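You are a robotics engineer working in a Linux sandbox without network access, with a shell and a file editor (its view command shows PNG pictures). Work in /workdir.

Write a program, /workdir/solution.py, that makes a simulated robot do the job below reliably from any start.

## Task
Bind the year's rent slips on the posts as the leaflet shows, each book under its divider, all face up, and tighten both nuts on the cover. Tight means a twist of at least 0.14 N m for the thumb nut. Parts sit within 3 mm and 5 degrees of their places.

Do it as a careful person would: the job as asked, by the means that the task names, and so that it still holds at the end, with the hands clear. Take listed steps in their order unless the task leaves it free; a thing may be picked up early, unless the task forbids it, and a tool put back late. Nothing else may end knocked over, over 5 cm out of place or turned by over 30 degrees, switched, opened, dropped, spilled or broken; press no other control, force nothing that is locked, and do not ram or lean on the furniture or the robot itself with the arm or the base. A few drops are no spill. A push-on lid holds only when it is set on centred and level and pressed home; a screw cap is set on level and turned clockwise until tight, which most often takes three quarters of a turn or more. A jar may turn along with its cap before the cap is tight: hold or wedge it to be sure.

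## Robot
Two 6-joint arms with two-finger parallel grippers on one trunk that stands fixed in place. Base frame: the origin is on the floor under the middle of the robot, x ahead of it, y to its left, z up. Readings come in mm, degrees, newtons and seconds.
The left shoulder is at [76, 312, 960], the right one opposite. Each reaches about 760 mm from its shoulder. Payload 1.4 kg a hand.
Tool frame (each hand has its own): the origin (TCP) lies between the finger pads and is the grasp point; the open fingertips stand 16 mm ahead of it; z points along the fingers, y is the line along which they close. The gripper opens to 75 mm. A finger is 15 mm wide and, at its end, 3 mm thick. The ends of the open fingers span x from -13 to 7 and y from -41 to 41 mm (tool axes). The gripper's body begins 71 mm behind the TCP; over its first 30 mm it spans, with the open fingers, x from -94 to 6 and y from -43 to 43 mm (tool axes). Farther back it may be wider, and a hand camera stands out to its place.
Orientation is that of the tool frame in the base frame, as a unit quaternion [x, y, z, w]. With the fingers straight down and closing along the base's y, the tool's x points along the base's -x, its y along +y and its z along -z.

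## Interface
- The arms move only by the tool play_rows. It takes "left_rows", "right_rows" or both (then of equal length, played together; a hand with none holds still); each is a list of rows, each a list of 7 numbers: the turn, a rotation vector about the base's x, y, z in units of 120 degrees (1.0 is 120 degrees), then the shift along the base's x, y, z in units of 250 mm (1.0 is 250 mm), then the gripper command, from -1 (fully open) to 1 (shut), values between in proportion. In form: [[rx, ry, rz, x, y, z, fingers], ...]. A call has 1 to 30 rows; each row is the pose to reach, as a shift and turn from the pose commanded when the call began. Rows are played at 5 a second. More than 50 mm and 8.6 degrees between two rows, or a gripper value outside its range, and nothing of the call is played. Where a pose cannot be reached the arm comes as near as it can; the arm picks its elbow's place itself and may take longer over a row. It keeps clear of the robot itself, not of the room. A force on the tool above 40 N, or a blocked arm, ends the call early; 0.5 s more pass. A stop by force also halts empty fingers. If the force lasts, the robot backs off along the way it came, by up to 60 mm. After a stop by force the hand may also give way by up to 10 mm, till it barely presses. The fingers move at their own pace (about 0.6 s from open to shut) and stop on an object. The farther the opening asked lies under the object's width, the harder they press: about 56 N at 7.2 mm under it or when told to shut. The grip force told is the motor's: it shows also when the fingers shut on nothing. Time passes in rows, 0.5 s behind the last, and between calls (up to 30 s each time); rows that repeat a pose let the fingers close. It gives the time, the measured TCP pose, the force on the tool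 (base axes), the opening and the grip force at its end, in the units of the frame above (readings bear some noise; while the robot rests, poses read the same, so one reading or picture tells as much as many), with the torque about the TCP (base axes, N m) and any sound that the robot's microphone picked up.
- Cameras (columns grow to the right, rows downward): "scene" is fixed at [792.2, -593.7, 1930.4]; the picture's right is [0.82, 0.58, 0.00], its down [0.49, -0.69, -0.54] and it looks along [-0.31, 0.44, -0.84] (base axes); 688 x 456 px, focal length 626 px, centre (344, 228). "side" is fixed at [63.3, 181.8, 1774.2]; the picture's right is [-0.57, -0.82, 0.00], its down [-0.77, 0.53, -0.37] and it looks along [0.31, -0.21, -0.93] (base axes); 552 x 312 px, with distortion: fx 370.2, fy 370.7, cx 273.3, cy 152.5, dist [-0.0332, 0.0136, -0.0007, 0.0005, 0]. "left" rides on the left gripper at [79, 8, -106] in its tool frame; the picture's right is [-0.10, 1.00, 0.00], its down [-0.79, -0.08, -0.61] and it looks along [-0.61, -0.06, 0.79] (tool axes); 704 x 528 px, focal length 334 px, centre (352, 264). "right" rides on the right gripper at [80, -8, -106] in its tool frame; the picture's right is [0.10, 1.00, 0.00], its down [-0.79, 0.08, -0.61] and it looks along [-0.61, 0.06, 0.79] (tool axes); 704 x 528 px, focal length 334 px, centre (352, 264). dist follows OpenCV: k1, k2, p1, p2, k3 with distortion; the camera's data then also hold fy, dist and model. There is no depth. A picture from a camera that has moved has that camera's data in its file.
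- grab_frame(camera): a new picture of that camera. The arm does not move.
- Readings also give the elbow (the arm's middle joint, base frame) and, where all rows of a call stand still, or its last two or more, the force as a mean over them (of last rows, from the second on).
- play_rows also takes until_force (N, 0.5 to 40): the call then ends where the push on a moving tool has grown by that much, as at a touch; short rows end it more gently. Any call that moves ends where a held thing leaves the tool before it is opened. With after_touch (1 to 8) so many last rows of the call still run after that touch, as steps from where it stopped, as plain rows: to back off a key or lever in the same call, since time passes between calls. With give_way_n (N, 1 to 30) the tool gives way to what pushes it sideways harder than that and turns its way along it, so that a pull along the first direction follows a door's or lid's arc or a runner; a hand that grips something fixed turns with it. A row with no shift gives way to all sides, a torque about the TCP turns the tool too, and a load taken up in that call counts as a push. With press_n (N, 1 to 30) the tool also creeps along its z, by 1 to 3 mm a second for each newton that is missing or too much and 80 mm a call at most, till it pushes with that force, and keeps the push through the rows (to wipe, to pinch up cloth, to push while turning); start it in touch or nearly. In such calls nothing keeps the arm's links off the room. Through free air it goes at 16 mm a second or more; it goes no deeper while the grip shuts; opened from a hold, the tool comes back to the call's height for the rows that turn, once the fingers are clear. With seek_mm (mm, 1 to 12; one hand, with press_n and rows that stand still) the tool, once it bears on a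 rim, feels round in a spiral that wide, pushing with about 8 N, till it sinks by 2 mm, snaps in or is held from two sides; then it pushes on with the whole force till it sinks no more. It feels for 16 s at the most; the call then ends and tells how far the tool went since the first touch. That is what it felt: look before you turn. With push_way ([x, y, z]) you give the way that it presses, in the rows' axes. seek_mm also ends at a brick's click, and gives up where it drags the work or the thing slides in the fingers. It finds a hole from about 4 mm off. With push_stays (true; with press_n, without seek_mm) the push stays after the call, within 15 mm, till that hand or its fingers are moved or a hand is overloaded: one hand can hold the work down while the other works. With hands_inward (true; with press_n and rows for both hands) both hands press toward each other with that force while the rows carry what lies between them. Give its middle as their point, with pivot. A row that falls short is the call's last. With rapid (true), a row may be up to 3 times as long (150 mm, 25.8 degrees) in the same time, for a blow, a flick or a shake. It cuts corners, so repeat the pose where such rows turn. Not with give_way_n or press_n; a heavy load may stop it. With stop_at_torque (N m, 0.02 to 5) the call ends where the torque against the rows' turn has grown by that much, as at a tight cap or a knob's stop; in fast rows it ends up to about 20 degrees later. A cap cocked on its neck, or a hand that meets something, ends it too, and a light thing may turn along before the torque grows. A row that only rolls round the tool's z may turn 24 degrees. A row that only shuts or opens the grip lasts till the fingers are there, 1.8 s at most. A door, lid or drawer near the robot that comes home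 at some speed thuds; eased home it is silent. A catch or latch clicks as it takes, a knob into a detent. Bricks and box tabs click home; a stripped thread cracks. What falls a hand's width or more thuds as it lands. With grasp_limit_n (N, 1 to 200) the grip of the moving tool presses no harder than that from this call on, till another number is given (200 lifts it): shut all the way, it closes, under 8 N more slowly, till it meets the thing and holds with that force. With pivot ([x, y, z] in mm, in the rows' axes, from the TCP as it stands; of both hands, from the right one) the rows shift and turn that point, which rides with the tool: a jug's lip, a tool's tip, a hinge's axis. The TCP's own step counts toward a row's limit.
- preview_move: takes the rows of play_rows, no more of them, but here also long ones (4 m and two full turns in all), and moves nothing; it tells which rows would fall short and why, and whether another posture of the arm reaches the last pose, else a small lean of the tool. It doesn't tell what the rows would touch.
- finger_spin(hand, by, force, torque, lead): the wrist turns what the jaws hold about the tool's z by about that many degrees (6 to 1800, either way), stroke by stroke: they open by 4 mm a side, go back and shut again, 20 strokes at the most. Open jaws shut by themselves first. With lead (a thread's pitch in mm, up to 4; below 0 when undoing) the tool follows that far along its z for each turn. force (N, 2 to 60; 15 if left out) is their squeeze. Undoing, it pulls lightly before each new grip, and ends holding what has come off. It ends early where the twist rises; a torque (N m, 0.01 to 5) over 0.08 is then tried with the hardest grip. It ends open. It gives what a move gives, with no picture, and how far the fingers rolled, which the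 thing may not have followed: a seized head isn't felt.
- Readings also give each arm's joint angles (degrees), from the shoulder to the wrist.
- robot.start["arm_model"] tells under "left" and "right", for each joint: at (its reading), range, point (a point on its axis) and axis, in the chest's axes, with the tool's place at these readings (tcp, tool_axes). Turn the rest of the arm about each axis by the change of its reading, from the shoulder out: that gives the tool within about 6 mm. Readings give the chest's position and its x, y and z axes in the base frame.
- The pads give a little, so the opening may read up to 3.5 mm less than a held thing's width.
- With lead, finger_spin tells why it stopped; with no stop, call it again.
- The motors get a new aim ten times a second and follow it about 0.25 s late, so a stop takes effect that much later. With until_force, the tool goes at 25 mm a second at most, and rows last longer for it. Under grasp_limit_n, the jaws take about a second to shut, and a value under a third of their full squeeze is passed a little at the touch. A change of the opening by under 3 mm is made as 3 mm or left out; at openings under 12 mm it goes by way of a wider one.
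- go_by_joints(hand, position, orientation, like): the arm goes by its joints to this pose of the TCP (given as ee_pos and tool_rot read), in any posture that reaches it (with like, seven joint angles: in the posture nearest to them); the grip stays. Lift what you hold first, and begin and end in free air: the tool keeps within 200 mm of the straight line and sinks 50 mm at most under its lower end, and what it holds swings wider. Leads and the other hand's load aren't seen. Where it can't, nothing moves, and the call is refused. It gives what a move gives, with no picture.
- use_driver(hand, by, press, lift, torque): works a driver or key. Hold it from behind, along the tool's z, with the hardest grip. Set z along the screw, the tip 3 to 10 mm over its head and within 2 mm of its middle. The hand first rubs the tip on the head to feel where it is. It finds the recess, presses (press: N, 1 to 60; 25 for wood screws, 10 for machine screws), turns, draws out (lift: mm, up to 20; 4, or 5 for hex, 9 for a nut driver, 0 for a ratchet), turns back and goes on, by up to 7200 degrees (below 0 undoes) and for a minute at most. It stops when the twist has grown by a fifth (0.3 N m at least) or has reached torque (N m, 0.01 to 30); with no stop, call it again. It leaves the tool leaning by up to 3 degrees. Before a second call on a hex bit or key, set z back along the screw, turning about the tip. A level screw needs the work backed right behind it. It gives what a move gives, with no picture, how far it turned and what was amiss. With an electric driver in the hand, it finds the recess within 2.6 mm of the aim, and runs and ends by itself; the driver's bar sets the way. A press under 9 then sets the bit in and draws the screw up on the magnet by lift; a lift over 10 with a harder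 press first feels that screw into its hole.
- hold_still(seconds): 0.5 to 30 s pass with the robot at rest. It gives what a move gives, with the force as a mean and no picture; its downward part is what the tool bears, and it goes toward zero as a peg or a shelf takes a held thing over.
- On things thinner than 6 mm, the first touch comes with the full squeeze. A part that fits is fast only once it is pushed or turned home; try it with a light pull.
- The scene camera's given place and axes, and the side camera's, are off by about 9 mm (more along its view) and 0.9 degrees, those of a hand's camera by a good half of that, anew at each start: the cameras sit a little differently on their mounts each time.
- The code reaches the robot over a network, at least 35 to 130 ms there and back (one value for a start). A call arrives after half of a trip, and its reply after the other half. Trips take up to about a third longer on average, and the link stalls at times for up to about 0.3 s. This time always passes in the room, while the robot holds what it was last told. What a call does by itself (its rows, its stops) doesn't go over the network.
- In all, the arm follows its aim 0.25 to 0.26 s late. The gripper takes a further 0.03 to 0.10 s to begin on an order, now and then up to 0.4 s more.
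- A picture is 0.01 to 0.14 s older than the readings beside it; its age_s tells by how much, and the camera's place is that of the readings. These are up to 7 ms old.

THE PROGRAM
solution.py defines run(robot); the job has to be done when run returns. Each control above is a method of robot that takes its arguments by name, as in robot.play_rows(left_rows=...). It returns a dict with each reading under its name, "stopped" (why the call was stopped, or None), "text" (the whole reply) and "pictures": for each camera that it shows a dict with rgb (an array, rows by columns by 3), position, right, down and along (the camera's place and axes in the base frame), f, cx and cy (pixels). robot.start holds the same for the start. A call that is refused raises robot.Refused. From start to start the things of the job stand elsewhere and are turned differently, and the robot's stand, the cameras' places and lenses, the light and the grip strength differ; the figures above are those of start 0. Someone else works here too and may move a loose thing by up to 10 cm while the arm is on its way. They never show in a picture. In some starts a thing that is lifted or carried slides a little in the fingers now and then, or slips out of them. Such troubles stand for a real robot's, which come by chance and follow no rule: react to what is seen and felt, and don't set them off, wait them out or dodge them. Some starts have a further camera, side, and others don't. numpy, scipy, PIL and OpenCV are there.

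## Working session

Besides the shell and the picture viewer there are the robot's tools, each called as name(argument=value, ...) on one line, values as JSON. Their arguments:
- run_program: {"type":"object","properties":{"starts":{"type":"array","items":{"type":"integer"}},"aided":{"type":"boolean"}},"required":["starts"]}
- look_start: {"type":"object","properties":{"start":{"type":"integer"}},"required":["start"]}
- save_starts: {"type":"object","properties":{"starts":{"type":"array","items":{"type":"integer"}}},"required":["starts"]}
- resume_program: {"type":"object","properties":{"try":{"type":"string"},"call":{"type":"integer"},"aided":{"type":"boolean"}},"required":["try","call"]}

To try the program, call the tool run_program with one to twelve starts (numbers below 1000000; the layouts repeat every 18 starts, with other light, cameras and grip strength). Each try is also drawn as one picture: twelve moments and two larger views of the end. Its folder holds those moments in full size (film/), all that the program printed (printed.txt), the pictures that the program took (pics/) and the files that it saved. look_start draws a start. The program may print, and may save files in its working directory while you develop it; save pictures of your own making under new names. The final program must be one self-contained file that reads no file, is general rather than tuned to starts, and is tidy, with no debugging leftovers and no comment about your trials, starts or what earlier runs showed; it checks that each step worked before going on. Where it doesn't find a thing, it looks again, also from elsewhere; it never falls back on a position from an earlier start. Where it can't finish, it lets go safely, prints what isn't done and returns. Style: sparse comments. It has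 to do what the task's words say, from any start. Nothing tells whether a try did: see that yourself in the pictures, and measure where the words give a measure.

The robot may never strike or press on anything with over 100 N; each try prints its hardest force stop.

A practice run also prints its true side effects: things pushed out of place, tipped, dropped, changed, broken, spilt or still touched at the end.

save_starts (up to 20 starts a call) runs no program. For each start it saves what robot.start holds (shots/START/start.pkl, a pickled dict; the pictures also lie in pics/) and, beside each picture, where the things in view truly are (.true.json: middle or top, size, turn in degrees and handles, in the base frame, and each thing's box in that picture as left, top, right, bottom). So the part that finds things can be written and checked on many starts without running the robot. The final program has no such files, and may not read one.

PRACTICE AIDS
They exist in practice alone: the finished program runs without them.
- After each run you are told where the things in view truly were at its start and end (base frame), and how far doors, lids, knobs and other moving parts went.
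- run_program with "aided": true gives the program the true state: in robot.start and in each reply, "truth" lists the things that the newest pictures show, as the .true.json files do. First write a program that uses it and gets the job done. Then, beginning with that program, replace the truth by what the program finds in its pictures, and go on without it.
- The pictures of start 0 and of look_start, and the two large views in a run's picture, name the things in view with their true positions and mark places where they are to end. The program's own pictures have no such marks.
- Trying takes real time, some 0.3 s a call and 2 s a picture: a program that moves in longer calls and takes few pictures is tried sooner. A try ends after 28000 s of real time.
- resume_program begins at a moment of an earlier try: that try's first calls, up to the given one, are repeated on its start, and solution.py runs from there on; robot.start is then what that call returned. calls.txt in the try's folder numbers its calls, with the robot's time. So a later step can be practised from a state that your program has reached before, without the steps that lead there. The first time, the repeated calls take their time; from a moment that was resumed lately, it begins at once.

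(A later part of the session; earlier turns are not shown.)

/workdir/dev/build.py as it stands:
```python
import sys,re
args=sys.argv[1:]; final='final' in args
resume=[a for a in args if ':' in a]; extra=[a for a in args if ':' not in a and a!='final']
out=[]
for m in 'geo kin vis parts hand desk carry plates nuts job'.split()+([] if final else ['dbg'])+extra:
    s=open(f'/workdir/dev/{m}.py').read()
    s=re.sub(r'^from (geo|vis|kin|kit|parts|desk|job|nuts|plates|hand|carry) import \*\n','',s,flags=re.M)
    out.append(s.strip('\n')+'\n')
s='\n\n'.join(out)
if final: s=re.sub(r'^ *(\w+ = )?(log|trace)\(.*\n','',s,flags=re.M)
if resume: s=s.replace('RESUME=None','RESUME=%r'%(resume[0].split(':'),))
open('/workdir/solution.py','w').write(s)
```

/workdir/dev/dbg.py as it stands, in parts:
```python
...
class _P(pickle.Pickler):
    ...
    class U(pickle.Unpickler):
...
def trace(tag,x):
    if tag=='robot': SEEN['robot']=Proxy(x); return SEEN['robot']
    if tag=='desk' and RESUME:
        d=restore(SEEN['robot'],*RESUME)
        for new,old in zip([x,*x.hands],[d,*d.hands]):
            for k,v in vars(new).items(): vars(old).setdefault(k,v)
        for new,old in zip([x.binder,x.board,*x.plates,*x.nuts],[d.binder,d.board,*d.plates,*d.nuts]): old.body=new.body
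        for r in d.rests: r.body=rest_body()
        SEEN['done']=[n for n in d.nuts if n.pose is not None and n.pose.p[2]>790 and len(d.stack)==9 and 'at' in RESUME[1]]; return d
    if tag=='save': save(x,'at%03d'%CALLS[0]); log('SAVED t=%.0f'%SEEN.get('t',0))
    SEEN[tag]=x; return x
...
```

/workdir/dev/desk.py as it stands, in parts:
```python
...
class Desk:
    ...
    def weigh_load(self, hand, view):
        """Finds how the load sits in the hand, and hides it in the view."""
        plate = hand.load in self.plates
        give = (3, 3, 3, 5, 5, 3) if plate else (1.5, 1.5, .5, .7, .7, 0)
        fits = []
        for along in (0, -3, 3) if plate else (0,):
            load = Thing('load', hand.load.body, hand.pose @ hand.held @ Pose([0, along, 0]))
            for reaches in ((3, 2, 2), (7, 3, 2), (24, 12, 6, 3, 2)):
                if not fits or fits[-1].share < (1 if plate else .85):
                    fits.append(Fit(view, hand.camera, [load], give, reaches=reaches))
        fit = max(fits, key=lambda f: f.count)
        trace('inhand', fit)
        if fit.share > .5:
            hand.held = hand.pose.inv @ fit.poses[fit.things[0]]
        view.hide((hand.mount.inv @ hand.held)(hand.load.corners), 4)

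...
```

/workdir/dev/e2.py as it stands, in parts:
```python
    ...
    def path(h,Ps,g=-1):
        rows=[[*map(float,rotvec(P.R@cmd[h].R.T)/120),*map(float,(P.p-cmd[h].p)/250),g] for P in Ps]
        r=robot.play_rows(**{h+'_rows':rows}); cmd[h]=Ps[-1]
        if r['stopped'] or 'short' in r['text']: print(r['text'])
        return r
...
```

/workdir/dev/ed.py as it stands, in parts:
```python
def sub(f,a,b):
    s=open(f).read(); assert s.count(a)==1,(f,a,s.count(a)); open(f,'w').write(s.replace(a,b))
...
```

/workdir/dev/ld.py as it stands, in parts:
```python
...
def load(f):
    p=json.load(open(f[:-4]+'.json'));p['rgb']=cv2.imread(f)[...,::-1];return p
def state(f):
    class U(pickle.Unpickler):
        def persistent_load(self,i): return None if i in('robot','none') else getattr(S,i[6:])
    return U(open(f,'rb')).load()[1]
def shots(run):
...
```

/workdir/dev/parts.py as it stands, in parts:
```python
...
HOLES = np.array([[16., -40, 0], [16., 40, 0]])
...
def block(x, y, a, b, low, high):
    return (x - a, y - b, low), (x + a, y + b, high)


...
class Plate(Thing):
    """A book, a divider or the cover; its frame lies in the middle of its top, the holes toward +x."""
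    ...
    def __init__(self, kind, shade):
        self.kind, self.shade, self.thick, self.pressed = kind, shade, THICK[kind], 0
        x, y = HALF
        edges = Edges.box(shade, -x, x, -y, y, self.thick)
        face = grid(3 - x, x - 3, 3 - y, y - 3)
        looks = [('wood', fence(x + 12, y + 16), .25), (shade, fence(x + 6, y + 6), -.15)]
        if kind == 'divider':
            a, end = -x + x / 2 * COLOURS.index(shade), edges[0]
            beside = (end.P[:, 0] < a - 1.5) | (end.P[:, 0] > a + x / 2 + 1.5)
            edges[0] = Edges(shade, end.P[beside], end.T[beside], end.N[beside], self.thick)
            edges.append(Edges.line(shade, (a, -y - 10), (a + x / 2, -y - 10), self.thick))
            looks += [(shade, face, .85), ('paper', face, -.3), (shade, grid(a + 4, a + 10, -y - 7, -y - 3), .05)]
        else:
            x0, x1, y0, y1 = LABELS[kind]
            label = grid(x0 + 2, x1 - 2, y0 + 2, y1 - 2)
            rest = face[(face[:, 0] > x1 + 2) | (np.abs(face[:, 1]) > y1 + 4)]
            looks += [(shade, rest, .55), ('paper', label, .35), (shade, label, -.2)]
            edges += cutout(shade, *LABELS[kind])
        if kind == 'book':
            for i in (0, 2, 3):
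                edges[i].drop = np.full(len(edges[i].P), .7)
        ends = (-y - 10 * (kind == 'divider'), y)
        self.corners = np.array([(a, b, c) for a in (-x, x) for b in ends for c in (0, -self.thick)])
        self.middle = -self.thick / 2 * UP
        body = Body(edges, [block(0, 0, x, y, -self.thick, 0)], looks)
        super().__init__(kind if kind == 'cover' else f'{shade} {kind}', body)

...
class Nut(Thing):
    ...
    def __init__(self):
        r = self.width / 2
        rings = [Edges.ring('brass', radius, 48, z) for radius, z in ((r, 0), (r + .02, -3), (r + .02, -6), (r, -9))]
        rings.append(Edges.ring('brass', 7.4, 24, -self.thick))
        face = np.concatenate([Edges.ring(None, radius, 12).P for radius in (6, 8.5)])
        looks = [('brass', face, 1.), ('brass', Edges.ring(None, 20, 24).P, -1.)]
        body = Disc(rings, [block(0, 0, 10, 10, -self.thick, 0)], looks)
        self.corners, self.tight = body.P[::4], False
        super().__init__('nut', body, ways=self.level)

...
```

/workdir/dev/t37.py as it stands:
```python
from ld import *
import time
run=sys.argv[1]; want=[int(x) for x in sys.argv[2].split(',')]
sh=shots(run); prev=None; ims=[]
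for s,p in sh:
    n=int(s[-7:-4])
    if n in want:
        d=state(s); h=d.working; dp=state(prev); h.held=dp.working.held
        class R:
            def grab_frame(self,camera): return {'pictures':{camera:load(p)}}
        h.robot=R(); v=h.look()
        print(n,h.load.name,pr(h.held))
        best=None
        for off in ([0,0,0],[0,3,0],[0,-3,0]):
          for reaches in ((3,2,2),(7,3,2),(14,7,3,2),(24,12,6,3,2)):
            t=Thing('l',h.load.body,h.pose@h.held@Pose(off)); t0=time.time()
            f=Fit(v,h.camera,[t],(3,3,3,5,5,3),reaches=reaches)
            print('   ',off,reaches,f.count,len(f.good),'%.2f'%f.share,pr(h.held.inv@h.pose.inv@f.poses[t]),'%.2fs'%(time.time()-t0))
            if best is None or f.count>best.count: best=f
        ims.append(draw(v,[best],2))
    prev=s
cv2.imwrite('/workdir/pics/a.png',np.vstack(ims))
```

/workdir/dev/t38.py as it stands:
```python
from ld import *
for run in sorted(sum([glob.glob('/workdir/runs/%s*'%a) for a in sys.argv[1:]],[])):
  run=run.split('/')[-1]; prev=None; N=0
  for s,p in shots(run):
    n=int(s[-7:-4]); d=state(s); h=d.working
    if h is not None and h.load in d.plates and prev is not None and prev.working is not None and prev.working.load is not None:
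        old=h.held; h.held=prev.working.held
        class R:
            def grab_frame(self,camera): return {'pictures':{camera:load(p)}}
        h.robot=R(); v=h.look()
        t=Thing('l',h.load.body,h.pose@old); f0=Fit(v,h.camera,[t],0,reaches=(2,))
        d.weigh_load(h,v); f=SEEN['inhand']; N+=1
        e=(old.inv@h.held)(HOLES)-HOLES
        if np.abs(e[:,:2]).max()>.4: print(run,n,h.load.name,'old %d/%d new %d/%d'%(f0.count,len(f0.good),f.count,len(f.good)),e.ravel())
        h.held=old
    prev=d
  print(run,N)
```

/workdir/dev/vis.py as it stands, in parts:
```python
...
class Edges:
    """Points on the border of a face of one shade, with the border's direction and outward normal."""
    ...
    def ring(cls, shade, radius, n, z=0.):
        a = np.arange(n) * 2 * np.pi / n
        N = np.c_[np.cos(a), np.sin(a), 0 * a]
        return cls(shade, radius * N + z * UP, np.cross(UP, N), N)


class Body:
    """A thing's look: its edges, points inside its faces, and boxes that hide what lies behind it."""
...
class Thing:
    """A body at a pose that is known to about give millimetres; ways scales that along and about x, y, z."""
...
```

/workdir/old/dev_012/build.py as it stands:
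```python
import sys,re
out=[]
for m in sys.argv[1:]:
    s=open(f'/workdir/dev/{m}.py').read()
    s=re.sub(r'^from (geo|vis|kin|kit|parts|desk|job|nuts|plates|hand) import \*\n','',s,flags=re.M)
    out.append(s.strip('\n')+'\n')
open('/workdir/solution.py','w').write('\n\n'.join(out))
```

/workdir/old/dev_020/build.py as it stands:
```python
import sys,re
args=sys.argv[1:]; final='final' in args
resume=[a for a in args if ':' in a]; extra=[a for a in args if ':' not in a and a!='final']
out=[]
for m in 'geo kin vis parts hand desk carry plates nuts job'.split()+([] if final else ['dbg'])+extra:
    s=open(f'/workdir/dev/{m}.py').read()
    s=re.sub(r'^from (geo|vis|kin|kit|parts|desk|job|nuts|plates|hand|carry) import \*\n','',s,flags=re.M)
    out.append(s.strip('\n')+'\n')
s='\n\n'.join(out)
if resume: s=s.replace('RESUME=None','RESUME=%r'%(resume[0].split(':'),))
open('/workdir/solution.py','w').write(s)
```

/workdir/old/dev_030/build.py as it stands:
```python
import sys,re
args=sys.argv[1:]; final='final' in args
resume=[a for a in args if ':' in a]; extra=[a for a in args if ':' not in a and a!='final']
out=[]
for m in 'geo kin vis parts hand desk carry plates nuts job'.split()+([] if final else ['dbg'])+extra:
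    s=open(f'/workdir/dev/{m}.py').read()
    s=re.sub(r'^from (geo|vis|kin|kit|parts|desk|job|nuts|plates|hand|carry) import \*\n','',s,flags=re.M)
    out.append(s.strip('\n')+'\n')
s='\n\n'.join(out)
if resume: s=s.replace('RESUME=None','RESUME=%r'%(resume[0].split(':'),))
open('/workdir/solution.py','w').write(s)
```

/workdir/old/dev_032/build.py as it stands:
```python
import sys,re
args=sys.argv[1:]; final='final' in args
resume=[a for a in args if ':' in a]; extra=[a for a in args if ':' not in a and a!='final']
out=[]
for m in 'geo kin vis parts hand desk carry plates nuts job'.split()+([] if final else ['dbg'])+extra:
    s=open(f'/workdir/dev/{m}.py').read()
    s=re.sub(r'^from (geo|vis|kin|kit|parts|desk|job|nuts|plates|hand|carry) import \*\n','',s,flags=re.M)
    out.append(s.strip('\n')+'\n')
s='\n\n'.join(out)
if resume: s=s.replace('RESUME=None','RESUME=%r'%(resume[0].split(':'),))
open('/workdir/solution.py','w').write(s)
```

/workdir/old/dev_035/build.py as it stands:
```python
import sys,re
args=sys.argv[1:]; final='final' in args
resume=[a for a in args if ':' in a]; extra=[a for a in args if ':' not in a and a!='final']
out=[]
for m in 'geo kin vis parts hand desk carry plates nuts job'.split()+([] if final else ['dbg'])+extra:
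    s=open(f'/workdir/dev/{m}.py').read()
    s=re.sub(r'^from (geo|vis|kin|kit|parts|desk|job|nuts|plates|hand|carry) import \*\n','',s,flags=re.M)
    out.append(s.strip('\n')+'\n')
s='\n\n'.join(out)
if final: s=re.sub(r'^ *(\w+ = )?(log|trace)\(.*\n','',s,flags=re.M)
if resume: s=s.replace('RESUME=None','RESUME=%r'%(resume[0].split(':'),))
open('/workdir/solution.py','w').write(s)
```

View /workdir/pics/a.png

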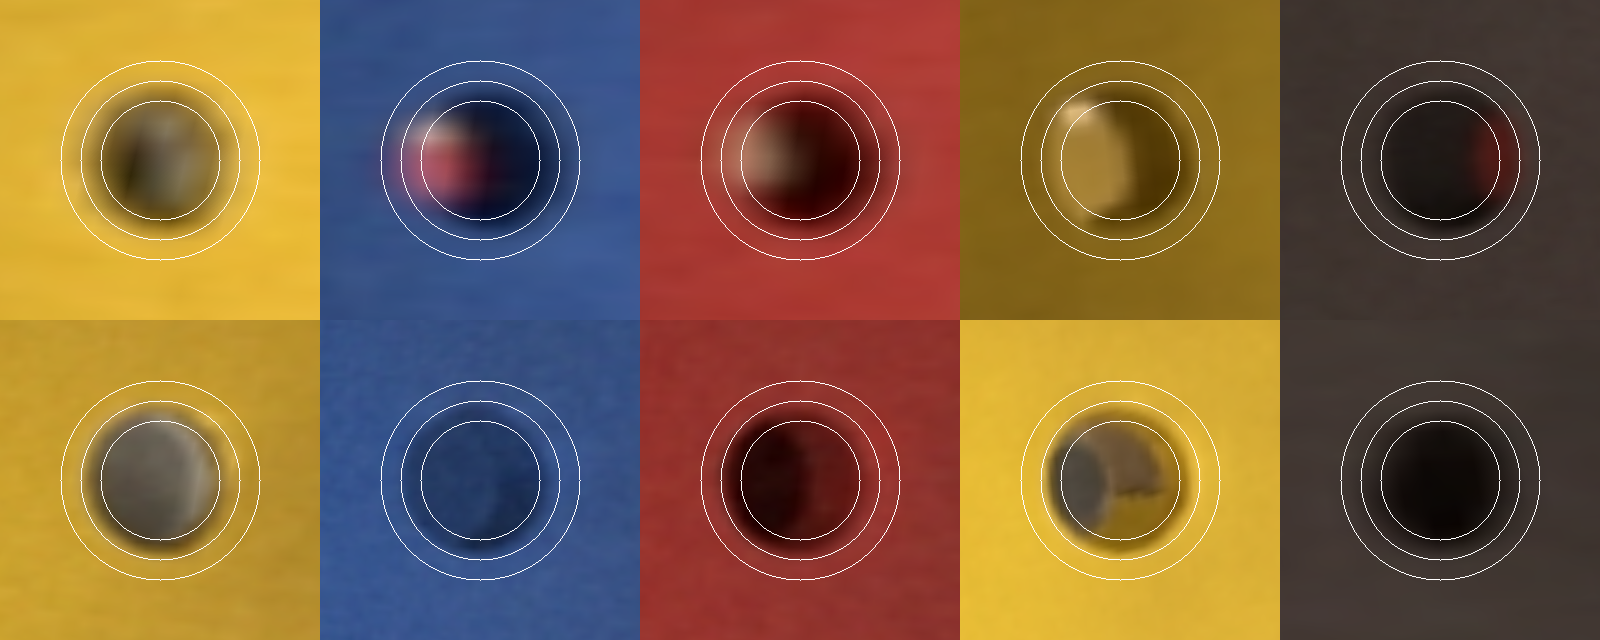

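```bash
cd /workdir && python3 - <<'E'
import sys; sys.path.insert(0,'dev')
from ed import *
sub('dev/parts.py','''        body = Body(edges, [block(0, 0, x, y, -self.thick, 0)], looks)
''','''        rim = Edges.ring(shade, 3.5, 24)
        self.close_up = Body(edges + [Edges(shade, hole + rim.P, rim.T, -rim.N) for hole in HOLES])
        body = Body(edges, [block(0, 0, x, y, -self.thick, 0)], looks)
''')
sub('dev/parts.py','''        self.corners, self.tight = body.P[::4], False''','''        self.close_up, self.corners, self.tight = body, body.P[::4], False''')
sub('dev/desk.py',"Thing('load', hand.load.body,","Thing('load', hand.load.close_up,")
sub('dev/dbg.py',"old.body=new.body","old.body=new.body; old.close_up=getattr(new,'close_up',None)")
sub('dev/ld.py',"""    return U(open(f,'rb')).load()[1]""","""    d=U(open(f,'rb')).load()[1]
    for p in d.plates:
        if not hasattr(p,'close_up'): p.close_up=_close(p.kind,p.shade)
    for n in d.nuts: n.close_up=n.body
    return d
@functools.cache
def _close(k,s): return Plate(k,s).close_up""")
sub('dev/t38.py',"Thing('l',h.load.body","Thing('l',h.load.close_up")
sub('dev/t37.py',"Thing('l',h.load.body","Thing('l',h.load.close_up")
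E
python3 dev/build.py; cd dev && python3 t38.py 032 035 036 037 038 2>&1 | tail -150
```

```text
032_start17 77 green book old 190/217 new 208/217 [-0.02 -0.41 -0.28 -0.02 -0.41 -0.22]
032_start17 79 green book old 185/217 new 206/217 [-0.02 -0.4  -0.35 -0.03 -0.4  -0.24]
032_start17 81 green book old 186/216 new 208/217 [-0.02 -0.45 -0.31 -0.04 -0.45 -0.33]
032_start17 127 blue book old 186/216 new 209/217 [-0.   -0.53 -0.31 -0.03 -0.53 -0.27]
032_start17 129 blue book old 186/216 new 206/217 [-0.01 -0.55 -0.34 -0.04 -0.55 -0.3 ]
032_start17 131 blue book old 183/216 new 208/217 [-0.   -0.53 -0.36 -0.03 -0.53 -0.29]
032_start17 133 blue book old 187/216 new 210/217 [-0.01 -0.51 -0.33 -0.02 -0.51 -0.26]
032_start17 135 blue book old 185/216 new 209/217 [-0.   -0.52 -0.35 -0.03 -0.52 -0.29]
032_start17 137 blue book old 187/216 new 209/217 [-0.01 -0.55 -0.36 -0.04 -0.55 -0.31]
032_start17 139 blue book old 183/216 new 210/216 [-0.07 -0.52 -0.16 -0.03 -0.52 -0.01]
032_start17 142 blue book old 177/216 new 202/217 [-0.01 -0.41 -0.17  0.   -0.41 -0.05]
032_start17 179 red book old 183/211 new 201/211 [ 0.01  0.5  -0.03 -0.04  0.5  -0.16]
032_start17 181 red book old 179/211 new 200/211 [ 0.01  0.47  0.03 -0.02  0.47 -0.06]
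032_start17 183 red book old 180/211 new 201/211 [ 0.01  0.48  0.   -0.02  0.48 -0.09]
032_start17 185 red book old 179/211 new 201/212 [-0.01  0.49  0.02 -0.03  0.49 -0.06]
032_start17 187 red book old 180/211 new 202/211 [ 0.01  0.47  0.02 -0.01  0.47 -0.05]
032_start17 190 red book old 179/211 new 204/211 [ 0.01  0.48  0.04 -0.02  0.48 -0.05]
032_start17 192 red book old 181/211 new 205/212 [-0.03  0.51  0.02 -0.04  0.51 -0.05]
032_start17 195 red book old 181/211 new 199/211 [-0.02  0.52 -0.01 -0.04  0.52 -0.07]
032_start17 197 red book old 168/211 new 192/211 [-0.02  0.52 -0.01 -0.04  0.52 -0.09]
032_start17 199 red book old 157/211 new 184/211 [-0.01  0.52 -0.07 -0.05  0.52 -0.23]
032_start17 56
032_start8 22 yellow book old 107/154 new 143/150 [ 0.01 -1.33  0.14  0.   -1.33  0.1 ]
032_start8 24 yellow book old 108/157 new 145/152 [ 0.04 -1.27  0.25  0.01 -1.27  0.18]
032_start8 26 yellow book old 116/161 new 147/152 [ 0.   -1.17  0.13  0.02 -1.17  0.17]
032_start8 28 yellow book old 113/158 new 147/151 [ 0.02 -1.28  0.17  0.01 -1.28  0.13]
032_start8 30 yellow book old 103/152 new 146/150 [ 0.04 -1.42  0.1   0.   -1.42  0.01]
032_start8 33 yellow book old 103/150 new 141/147 [ 0.03 -1.29  0.08  0.01 -1.29  0.04]
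032_start8 35 yellow book old 98/140 new 134/139 [ 0.04 -1.61  0.11 -0.03 -1.61 -0.08]
032_start8 38 yellow book old 93/138 new 135/138 [ 0.06 -1.63  0.14 -0.04 -1.63 -0.09]
032_start8 40 yellow book old 99/142 new 132/139 [ 0.04 -1.39  0.19  0.01 -1.39  0.06]
032_start8 43 yellow book old 93/140 new 135/141 [ 0.05 -1.54  0.16 -0.01 -1.54 -0.05]
032_start8 45 yellow book old 102/148 new 141/148 [ 0.05 -1.62  0.14 -0.03 -1.62 -0.08]
032_start8 48 yellow book old 92/142 new 141/150 [ 0.09 -1.88  0.22 -0.08 -1.88 -0.19]
032_start8 50 yellow book old 108/148 new 142/150 [ 0.04 -1.77  0.03 -0.07 -1.77 -0.19]
032_start8 52 yellow book old 112/156 new 143/150 [ 0.01 -1.37  0.04 -0.02 -1.37 -0.01]
032_start8 55 yellow book old 115/157 new 142/150 [ 0.01 -1.36 -0.   -0.01 -1.36 -0.02]
032_start8 57 yellow book old 116/157 new 143/152 [-0.01 -1.51 -0.04 -0.04 -1.51 -0.1 ]
032_start8 59 yellow book old 114/154 new 143/151 [ 0.   -1.52  0.01 -0.03 -1.52 -0.08]
032_start8 61 yellow book old 94/140 new 133/140 [ 0.05 -1.63  0.07 -0.04 -1.63 -0.12]
032_start8 64 yellow book old 90/138 new 131/139 [ 0.07 -1.77  0.13 -0.07 -1.77 -0.16]
032_start8 66 yellow book old 96/144 new 140/149 [ 0.07 -1.86  0.11 -0.08 -1.86 -0.21]
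032_start8 69 yellow book old 98/143 new 136/140 [ 0.04 -1.48  0.13 -0.02 -1.48 -0.03]
032_start8 71 yellow book old 99/143 new 139/147 [ 0.04 -1.5   0.11 -0.03 -1.5  -0.03]
032_start8 73 yellow book old 87/129 new 124/132 [ 0.07 -1.54  0.19 -0.02 -1.55 -0.02]
032_start8 76 yellow book old 87/128 new 121/125 [ 0.08 -1.6   0.19 -0.03 -1.6  -0.07]
032_start8 78 yellow book old 88/125 new 114/122 [ 0.02 -1.25  0.09  0.03 -1.25  0.07]
032_start8 80 yellow book old 85/124 new 115/122 [ 0.02 -1.3   0.1   0.01 -1.3   0.08]
032_start8 83 yellow book old 87/124 new 120/127 [ 0.09 -1.94  0.18 -0.1  -1.94 -0.22]
032_start8 85 yellow book old 77/120 new 115/116 [ 0.01 -1.4   0.06  0.01 -1.4   0.04]
032_start8 88 yellow book old 79/120 new 110/117 [ 0.02 -1.29  0.    0.01 -1.29  0.04]
032_start8 90 yellow book old 75/118 new 109/114 [ 0.02 -1.39  0.06 -0.   -1.39  0.04]
032_start8 92 yellow book old 76/119 new 111/114 [ 0.03 -1.25  0.13  0.03 -1.25  0.12]
032_start8 96 yellow book old 72/120 new 105/114 [-0.02 -0.94  0.03  0.1  -0.94  0.25]
032_start8 113 yellow divider old 100/133 new 110/133 [ 0.09 -0.62 -0.45 -0.   -0.62 -0.  ]
032_start8 115 yellow divider old 105/133 new 121/133 [ 0.1  -0.67 -0.48 -0.01 -0.68 -0.06]
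032_start8 117 yellow divider old 98/132 new 116/133 [ 0.11 -0.88 -0.55 -0.   -0.88  0.1 ]
032_start8 121 yellow divider old 97/132 new 111/133 [ 0.1  -0.96 -0.65 -0.04 -0.96 -0.06]
032_start8 135 green book old 174/214 new 190/215 [-0.    0.6  -0.06 -0.01  0.6  -0.12]
032_start8 137 green book old 171/214 new 188/215 [ 0.01  0.6  -0.06 -0.01  0.6  -0.11]
032_start8 139 green book old 172/214 new 189/215 [ 0.01  0.6  -0.06 -0.01  0.6  -0.1 ]
032_start8 141 green book old 173/214 new 192/215 [-0.    0.59 -0.08 -0.01  0.59 -0.12]
032_start8 145 green book old 162/214 new 190/217 [ 0.01  0.55 -0.01 -0.    0.55 -0.11]
032_start8 184 green divider old 101/133 new 117/132 [ 0.07 -0.74 -0.47 -0.   -0.74  0.08]
032_start8 252 blue divider old 104/133 new 113/133 [-0.02 -0.64 -0.34 -0.04 -0.65  0.09]
032_start8 254 blue divider old 109/133 new 111/132 [ 0.01 -0.59 -0.25 -0.06 -0.59  0.16]
032_start8 86
035_start10 250 cover old 166/197 new 193/194 [-0.06 -3.41  0.01  0.32 -3.42  1.11]
035_start10 252 cover old 167/197 new 194/194 [-0.05 -3.47  0.05  0.31 -3.48  1.13]
035_start10 254 cover old 166/196 new 194/194 [-0.06 -3.48 -0.02  0.32 -3.48  1.11]
035_start10 256 cover old 165/197 new 192/193 [-0.05 -3.63  0.08  0.33 -3.64  1.16]
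035_start10 259 cover old 165/197 new 193/194 [-0.03 -3.56  0.    0.34 -3.57  1.1 ]
035_start10 261 cover old 166/197 new 192/193 [-0.06 -3.64  0.04  0.33 -3.65  1.14]
035_start10 264 cover old 166/197 new 193/193 [-0.05 -3.64 -0.03  0.36 -3.65  1.1 ]
035_start10 266 cover old 166/197 new 192/192 [-0.06 -3.79  0.12  0.34 -3.8   1.22]
035_start10 269 cover old 164/197 new 192/192 [-0.06 -3.8   0.11  0.37 -3.81  1.22]
035_start10 271 cover old 162/197 new 187/192 [-0.04 -3.81  0.09  0.37 -3.82  1.17]
035_start10 274 cover old 164/197 new 192/192 [-0.06 -3.75 -0.02  0.36 -3.76  1.1 ]
035_start10 276 cover old 161/196 new 192/192 [-0.08 -3.86  0.04  0.38 -3.87  1.16]
035_start10 279 cover old 158/196 new 191/192 [-0.08 -3.85  0.03  0.41 -3.86  1.17]
035_start10 281 cover old 159/196 new 191/192 [-0.05 -3.97  0.08  0.42 -3.98  1.2 ]
035_start10 284 cover old 158/196 new 192/192 [-0.05 -3.98  0.04  0.44 -3.99  1.18]
035_start10 286 cover old 152/196 new 189/192 [-0.05 -3.96  0.09  0.43 -3.97  1.22]
035_start10 288 cover old 157/196 new 191/191 [-0.06 -4.23  0.14  0.46 -4.24  1.29]
035_start10 291 cover old 155/196 new 188/191 [-0.06 -4.04  0.02  0.42 -4.05  1.16]
035_start10 293 cover old 156/196 new 188/191 [-0.06 -4.13  0.07  0.42 -4.14  1.19]
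035_start10 295 cover old 157/196 new 191/191 [-0.08 -4.33  0.18  0.45 -4.34  1.31]
035_start10 298 cover old 159/196 new 191/192 [-0.08 -4.2   0.02  0.43 -4.21  1.17]
035_start10 300 cover old 153/194 new 192/192 [-0.08 -4.33  0.08  0.45 -4.34  1.25]
035_start10 303 cover old 151/194 new 189/192 [-0.07 -4.33  0.09  0.46 -4.34  1.25]
035_start10 305 cover old 151/194 new 188/192 [-0.06 -4.44  0.18  0.46 -4.45  1.28]
035_start10 78
035_start11 230 red divider old 115/138 new 119/138 [-0.    0.94  0.01 -0.02  0.94 -0.36]
035_start11 63
035_start12 23 yellow book old 45/69 new 62/63 [-0.04 -0.07 -0.62 -0.5  -0.1  -2.94]
035_start12 25 yellow book old 47/71 new 63/63 [-0.05 -0.26 -0.67 -0.83 -0.31 -3.38]
035_start12 27 yellow book old 47/71 new 63/63 [-0.04 -0.25 -0.65 -0.54 -0.3  -3.29]
035_start12 29 yellow book old 46/71 new 63/63 [-0.02 -0.35 -0.64 -1.   -0.41 -3.43]
035_start12 109
035_start14 21 yellow book old 205/218 new 218/219 [-0.    0.45 -0.14  0.01  0.45 -0.3 ]
035_start14 55
036_start14 5
037_start11 200 red divider old 109/138 new 115/139 [-0.02  0.99  0.04 -0.05  0.99 -0.35]
037_start11 21
038_start10 252 cover old 164/195 new 194/195 [-0.04 -3.23 -0.05  0.32 -3.23  1.04]
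038_start10 254 cover old 163/195 new 195/195 [-0.04 -3.19 -0.03  0.31 -3.2   1.05]
038_start10 256 cover old 163/195 new 195/195 [-0.04 -3.19 -0.02  0.32 -3.2   1.05]
038_start10 258 cover old 165/195 new 195/195 [-0.06 -3.21 -0.05  0.31 -3.21  1.04]
038_start10 260 cover old 165/195 new 195/195 [-0.04 -3.2  -0.04  0.3  -3.21  1.04]
038_start10 262 cover old 163/195 new 194/195 [-0.05 -3.2  -0.02  0.3  -3.21  1.06]
038_start10 264 cover old 162/195 new 194/195 [-0.04 -3.18 -0.05  0.29 -3.19  1.03]
038_start10 266 cover old 167/198 new 192/194 [-0.03 -3.49  0.07  0.34 -3.5   1.14]
038_start10 274 cover old 167/198 new 194/194 [-0.05 -3.42 -0.01  0.33 -3.43  1.08]
038_start10 276 cover old 167/198 new 192/194 [-0.04 -3.39  0.    0.32 -3.39  1.07]
038_start10 284 cover old 167/198 new 194/194 [-0.04 -3.44  0.02  0.32 -3.45  1.08]
038_start10 286 cover old 166/198 new 191/194 [-0.04 -3.57  0.05  0.37 -3.57  1.15]
038_start10 294 cover old 165/198 new 193/194 [-0.06 -3.54 -0.06  0.37 -3.55  1.05]
038_start10 296 cover old 165/198 new 193/194 [-0.05 -3.64  0.07  0.37 -3.65  1.16]
038_start10 304 cover old 165/198 new 193/194 [-0.05 -3.73  0.06  0.38 -3.73  1.16]
038_start10 306 cover old 160/197 new 190/194 [-0.05 -3.79  0.09  0.41 -3.8   1.17]
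038_start10 314 cover old 158/196 new 190/192 [-0.08 -3.76 -0.05  0.4  -3.77  1.09]
038_start10 316 cover old 158/196 new 192/192 [-0.06 -3.95  0.11  0.41 -3.96  1.19]
038_start10 324 cover old 161/196 new 192/192 [-0.07 -3.94  0.01  0.42 -3.95  1.14]
038_start10 326 cover old 160/196 new 192/192 [-0.09 -4.01  0.06  0.43 -4.02  1.2 ]
038_start10 334 cover old 159/196 new 189/191 [-0.07 -4.06  0.1   0.43 -4.07  1.22]
038_start10 336 cover old 163/196 new 187/191 [-0.06 -3.99 -0.01  0.41 -3.99  1.14]
038_start10 338 cover old 150/195 new 187/191 [-0.06 -4.16  0.1   0.47 -4.17  1.22]
038_start10 346 cover old 158/195 new 193/193 [-0.05 -4.24 -0.01  0.44 -4.25  1.12]
038_start10 348 cover old 154/195 new 191/192 [-0.07 -4.25  0.12  0.45 -4.26  1.23]
038_start10 356 cover old 156/195 new 190/192 [-0.05 -4.34  0.02  0.43 -4.35  1.14]
038_start10 358 cover old 151/194 new 190/193 [-0.07 -4.47  0.08  0.48 -4.48  1.22]
038_start10 366 cover old 155/194 new 192/194 [-0.08 -4.5   0.06  0.47 -4.51  1.23]
038_start10 368 cover old 157/195 new 194/194 [-0.07 -4.52  0.06  0.47 -4.53  1.22]
038_start10 376 cover old 158/194 new 194/194 [-0.08 -4.59  0.01  0.44 -4.6   1.16]
038_start10 378 cover old 156/195 new 193/193 [-0.06 -4.69  0.1   0.5  -4.7   1.24]
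038_start10 386 cover old 160/194 new 192/193 [-0.06 -4.69  0.    0.39 -4.7   1.08]
038_start10 388 cover old 152/194 new 193/194 [-0.08 -4.69 -0.02  0.47 -4.7   1.12]
038_start10 44
```

```bash
cd /workdir && python3 dev/build.py && rm -rf old/dev_039 && cp -r dev old/dev_039 && du -sh runs && df -h . | tail -1
```

```text
2.8G	runs
/dev/vda        252G  4.4G   77G   6% /
```

run_program(starts=[12,22,31,33])

```text
start 12: the program ran to its end; ended at 898 s after 534 calls; force stops 0; side effects: none; picture: runs/039_start12/film.png
truly, at the start (base frame, mm): yellow slip book middle [537.0, 75.0, 757.0], turned -88.0 degrees; yellow divider middle [321.0, -400.0, 754.0], turned -91.0 degrees; green slip book middle [321.0, -81.0, 757.0], turned -92.0 degrees; green divider middle [537.0, -400.0, 754.0], turned -88.0 degrees; blue slip book middle [321.0, -239.0, 757.0], turned -89.0 degrees; blue divider middle [429.0, 70.0, 754.0], turned -92.0 degrees; red slip book middle [429.0, -395.0, 757.0], turned -91.0 degrees; red divider middle [321.0, 70.0, 754.0], turned -89.0 degrees; binder cover middle [541.0, -90.0, 755.0], turned -90.0 degrees; thumb nut middle [573.0, -194.0, 751.0], turned 173.0 degrees; thumb nut middle [381.0, -181.0, 751.0], turned -153.0 degrees; post binder middle [437.0, -160.0, 777.0], turned -90.0 degrees; binder work board middle [429.0, -160.0, 741.0], turned -90.0 degrees
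truly, at the end (base frame, mm): yellow slip book middle [437.0, -160.0, 755.0], turned -90.0 degrees; yellow divider middle [437.0, -165.0, 760.0], turned -91.0 degrees; green slip book middle [437.0, -160.0, 766.0], turned -91.0 degrees; green divider middle [437.0, -165.0, 771.0], turned -91.0 degrees; blue slip book middle [437.0, -160.0, 777.0], turned -90.0 degrees; blue divider middle [437.0, -165.0, 782.0], turned -90.0 degrees; red slip book middle [436.0, -160.0, 788.0], turned -90.0 degrees; red divider middle [436.0, -165.0, 793.0], turned -91.0 degrees; binder cover middle [437.0, -160.0, 797.0], turned -91.0 degrees; thumb nut middle [453.0, -200.0, 806.0], turned 145.0 degrees; thumb nut middle [453.0, -120.0, 806.0], turned -160.0 degrees; post binder middle [437.0, -160.0, 777.0], turned -90.0 degrees; binder work board middle [429.0, -160.0, 741.0], turned -90.0 degrees

start 22: the program ran to its end; ended at 922 s after 522 calls; force stops 0; side effects: none; picture: runs/039_start22/film.png
truly, at the start (base frame, mm): yellow slip book middle [587.0, 225.0, 757.0], turned -88.0 degrees; yellow divider middle [371.0, -250.0, 754.0], turned -91.0 degrees; green slip book middle [371.0, 69.0, 757.0], turned -92.0 degrees; green divider middle [587.0, -250.0, 754.0], turned -88.0 degrees; blue slip book middle [371.0, -89.0, 757.0], turned -89.0 degrees; blue divider middle [479.0, 220.0, 754.0], turned -92.0 degrees; red slip book middle [479.0, -245.0, 757.0], turned -91.0 degrees; red divider middle [371.0, 220.0, 754.0], turned -89.0 degrees; binder cover middle [591.0, 60.0, 755.0], turned -90.0 degrees; thumb nut middle [429.0, -57.0, 751.0], turned 164.0 degrees; thumb nut middle [505.0, -111.0, 751.0], turned -2.0 degrees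; post binder middle [487.0, -10.0, 777.0], turned -90.0 degrees; binder work board middle [479.0, -10.0, 741.0], turned -90.0 degrees
truly, at the end (base frame, mm): yellow slip book middle [487.0, -11.0, 755.0], turned -91.0 degrees; yellow divider middle [487.0, -15.0, 760.0], turned -90.0 degrees; green slip book middle [487.0, -11.0, 766.0], turned -90.0 degrees; green divider middle [487.0, -16.0, 771.0], turned -90.0 degrees; blue slip book middle [487.0, -11.0, 777.0], turned -90.0 degrees; blue divider middle [488.0, -16.0, 782.0], turned -90.0 degrees; red slip book middle [488.0, -11.0, 788.0], turned -90.0 degrees; red divider middle [487.0, -16.0, 793.0], turned -90.0 degrees; binder cover middle [488.0, -10.0, 797.0], turned -90.0 degrees; thumb nut middle [503.0, 29.0, 806.0], turned 91.0 degrees; thumb nut middle [503.0, -51.0, 806.0], turned -62.0 degrees

start 31: the program ran to its end; ended at 798 s after 584 calls; force stops 0; side effects: none; picture: runs/039_start31/film.png
truly, at the start (base frame, mm): yellow slip book middle [537.0, 275.0, 757.0], turned -88.0 degrees; yellow divider middle [321.0, -200.0, 754.0], turned -91.0 degrees; green slip book middle [321.0, 119.0, 757.0], turned -92.0 degrees; green divider middle [537.0, -200.0, 754.0], turned -88.0 degrees; blue slip book middle [321.0, -39.0, 757.0], turned -89.0 degrees; blue divider middle [429.0, 270.0, 754.0], turned -92.0 degrees; red slip book middle [429.0, -195.0, 757.0], turned -91.0 degrees; red divider middle [321.0, 270.0, 754.0], turned -89.0 degrees; binder cover middle [541.0, 110.0, 755.0], turned -90.0 degrees; thumb nut middle [494.0, -53.0, 751.0], turned -94.0 degrees; thumb nut middle [562.0, -44.0, 751.0], turned 178.0 degrees; post binder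 middle [437.0, 40.0, 777.0], turned -90.0 degrees; binder work board middle [429.0, 40.0, 741.0], turned -90.0 degrees
truly, at the end (base frame, mm): yellow slip book middle [437.0, 40.0, 755.0], turned -90.0 degrees; yellow divider middle [437.0, 34.0, 760.0], turned -91.0 degrees; green slip book middle [437.0, 39.0, 766.0], turned -90.0 degrees; green divider middle [437.0, 34.0, 771.0], turned -90.0 degrees; blue slip book middle [437.0, 40.0, 777.0], turned -90.0 degrees; blue divider middle [437.0, 35.0, 782.0], turned -90.0 degrees; red slip book middle [437.0, 40.0, 788.0], turned -90.0 degrees; red divider middle [437.0, 35.0, 793.0], turned -91.0 degrees; binder cover middle [437.0, 40.0, 797.0], turned -91.0 degrees; thumb nut middle [494.0, -53.0, 751.0], turned -94.0 degrees; thumb nut middle [453.0, -1.0, 806.0], turned 171.0 degrees
Trying again: the nut moved under the fingers.
Trying again: the nut moved under the fingers.
Trying again: the nut moved under the fingers.
Trying again: the nut moved under the fingers.
Trying again: the nut moved under the fingers.
Trying again: the nut moved under the fingers.
Trying again: the nut moved under the fingers.
Trying again: the nut moved under the fingers.
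Trying again: the nut moved under the fingers.
Trying again: the nut moved under the fingers.
Trying again: the nut moved under the fingers.
Trying again: the nut moved under the fingers.
Trying again: the nut moved under the fingers.
Trying again: the nut moved under the fingers.
Trying again: the nut moved under the fingers.
Trying again: the nut moved under the fingers.
Trying again: the nut moved under the fingers.
Trying again: the nut moved under the fingers.
Trying again: the nut moved under the fingers.
Trying again: the nut moved under the fingers.
Stopped: a step kept failing. Not done: tightening the left nut.

start 33: the program ran to its end; ended at 932 s after 562 calls; force stops 0; side effects: none; picture: runs/039_start33/film.png
truly, at the start (base frame, mm): yellow slip book middle [537.0, 75.0, 757.0], turned -88.0 degrees; yellow divider middle [321.0, -400.0, 754.0], turned -91.0 degrees; green slip book middle [321.0, -81.0, 757.0], turned -92.0 degrees; green divider middle [537.0, -400.0, 754.0], turned -88.0 degrees; blue slip book middle [321.0, -239.0, 757.0], turned -89.0 degrees; blue divider middle [429.0, 70.0, 754.0], turned -92.0 degrees; red slip book middle [429.0, -395.0, 757.0], turned -91.0 degrees; red divider middle [321.0, 70.0, 754.0], turned -89.0 degrees; binder cover middle [541.0, -90.0, 755.0], turned -90.0 degrees; thumb nut middle [535.0, -302.0, 751.0], turned -49.0 degrees; thumb nut middle [443.0, -266.0, 751.0], turned -19.0 degrees; post binder middle [437.0, -160.0, 777.0], turned -90.0 degrees; binder work board middle [429.0, -160.0, 741.0], turned -90.0 degrees
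truly, at the end (base frame, mm): yellow slip book middle [437.0, -160.0, 755.0], turned -90.0 degrees; yellow divider middle [437.0, -164.0, 760.0], turned -90.0 degrees; green slip book middle [437.0, -160.0, 766.0], turned -90.0 degrees; green divider middle [437.0, -165.0, 771.0], turned -91.0 degrees; blue slip book middle [437.0, -160.0, 777.0], turned -91.0 degrees; blue divider middle [437.0, -165.0, 782.0], turned -90.0 degrees; red slip book middle [437.0, -159.0, 788.0], turned -91.0 degrees; red divider middle [437.0, -164.0, 793.0], turned -91.0 degrees; binder cover middle [437.0, -160.0, 797.0], turned -91.0 degrees; thumb nut middle [453.0, -200.0, 806.0], turned -85.0 degrees; thumb nut middle [453.0, -120.0, 806.0], turned -106.0 degrees; post binder middle [437.0, -160.0, 777.0], turned -90.0 degrees; binder work board middle [429.0, -160.0, 741.0], turned -90.0 degrees
```

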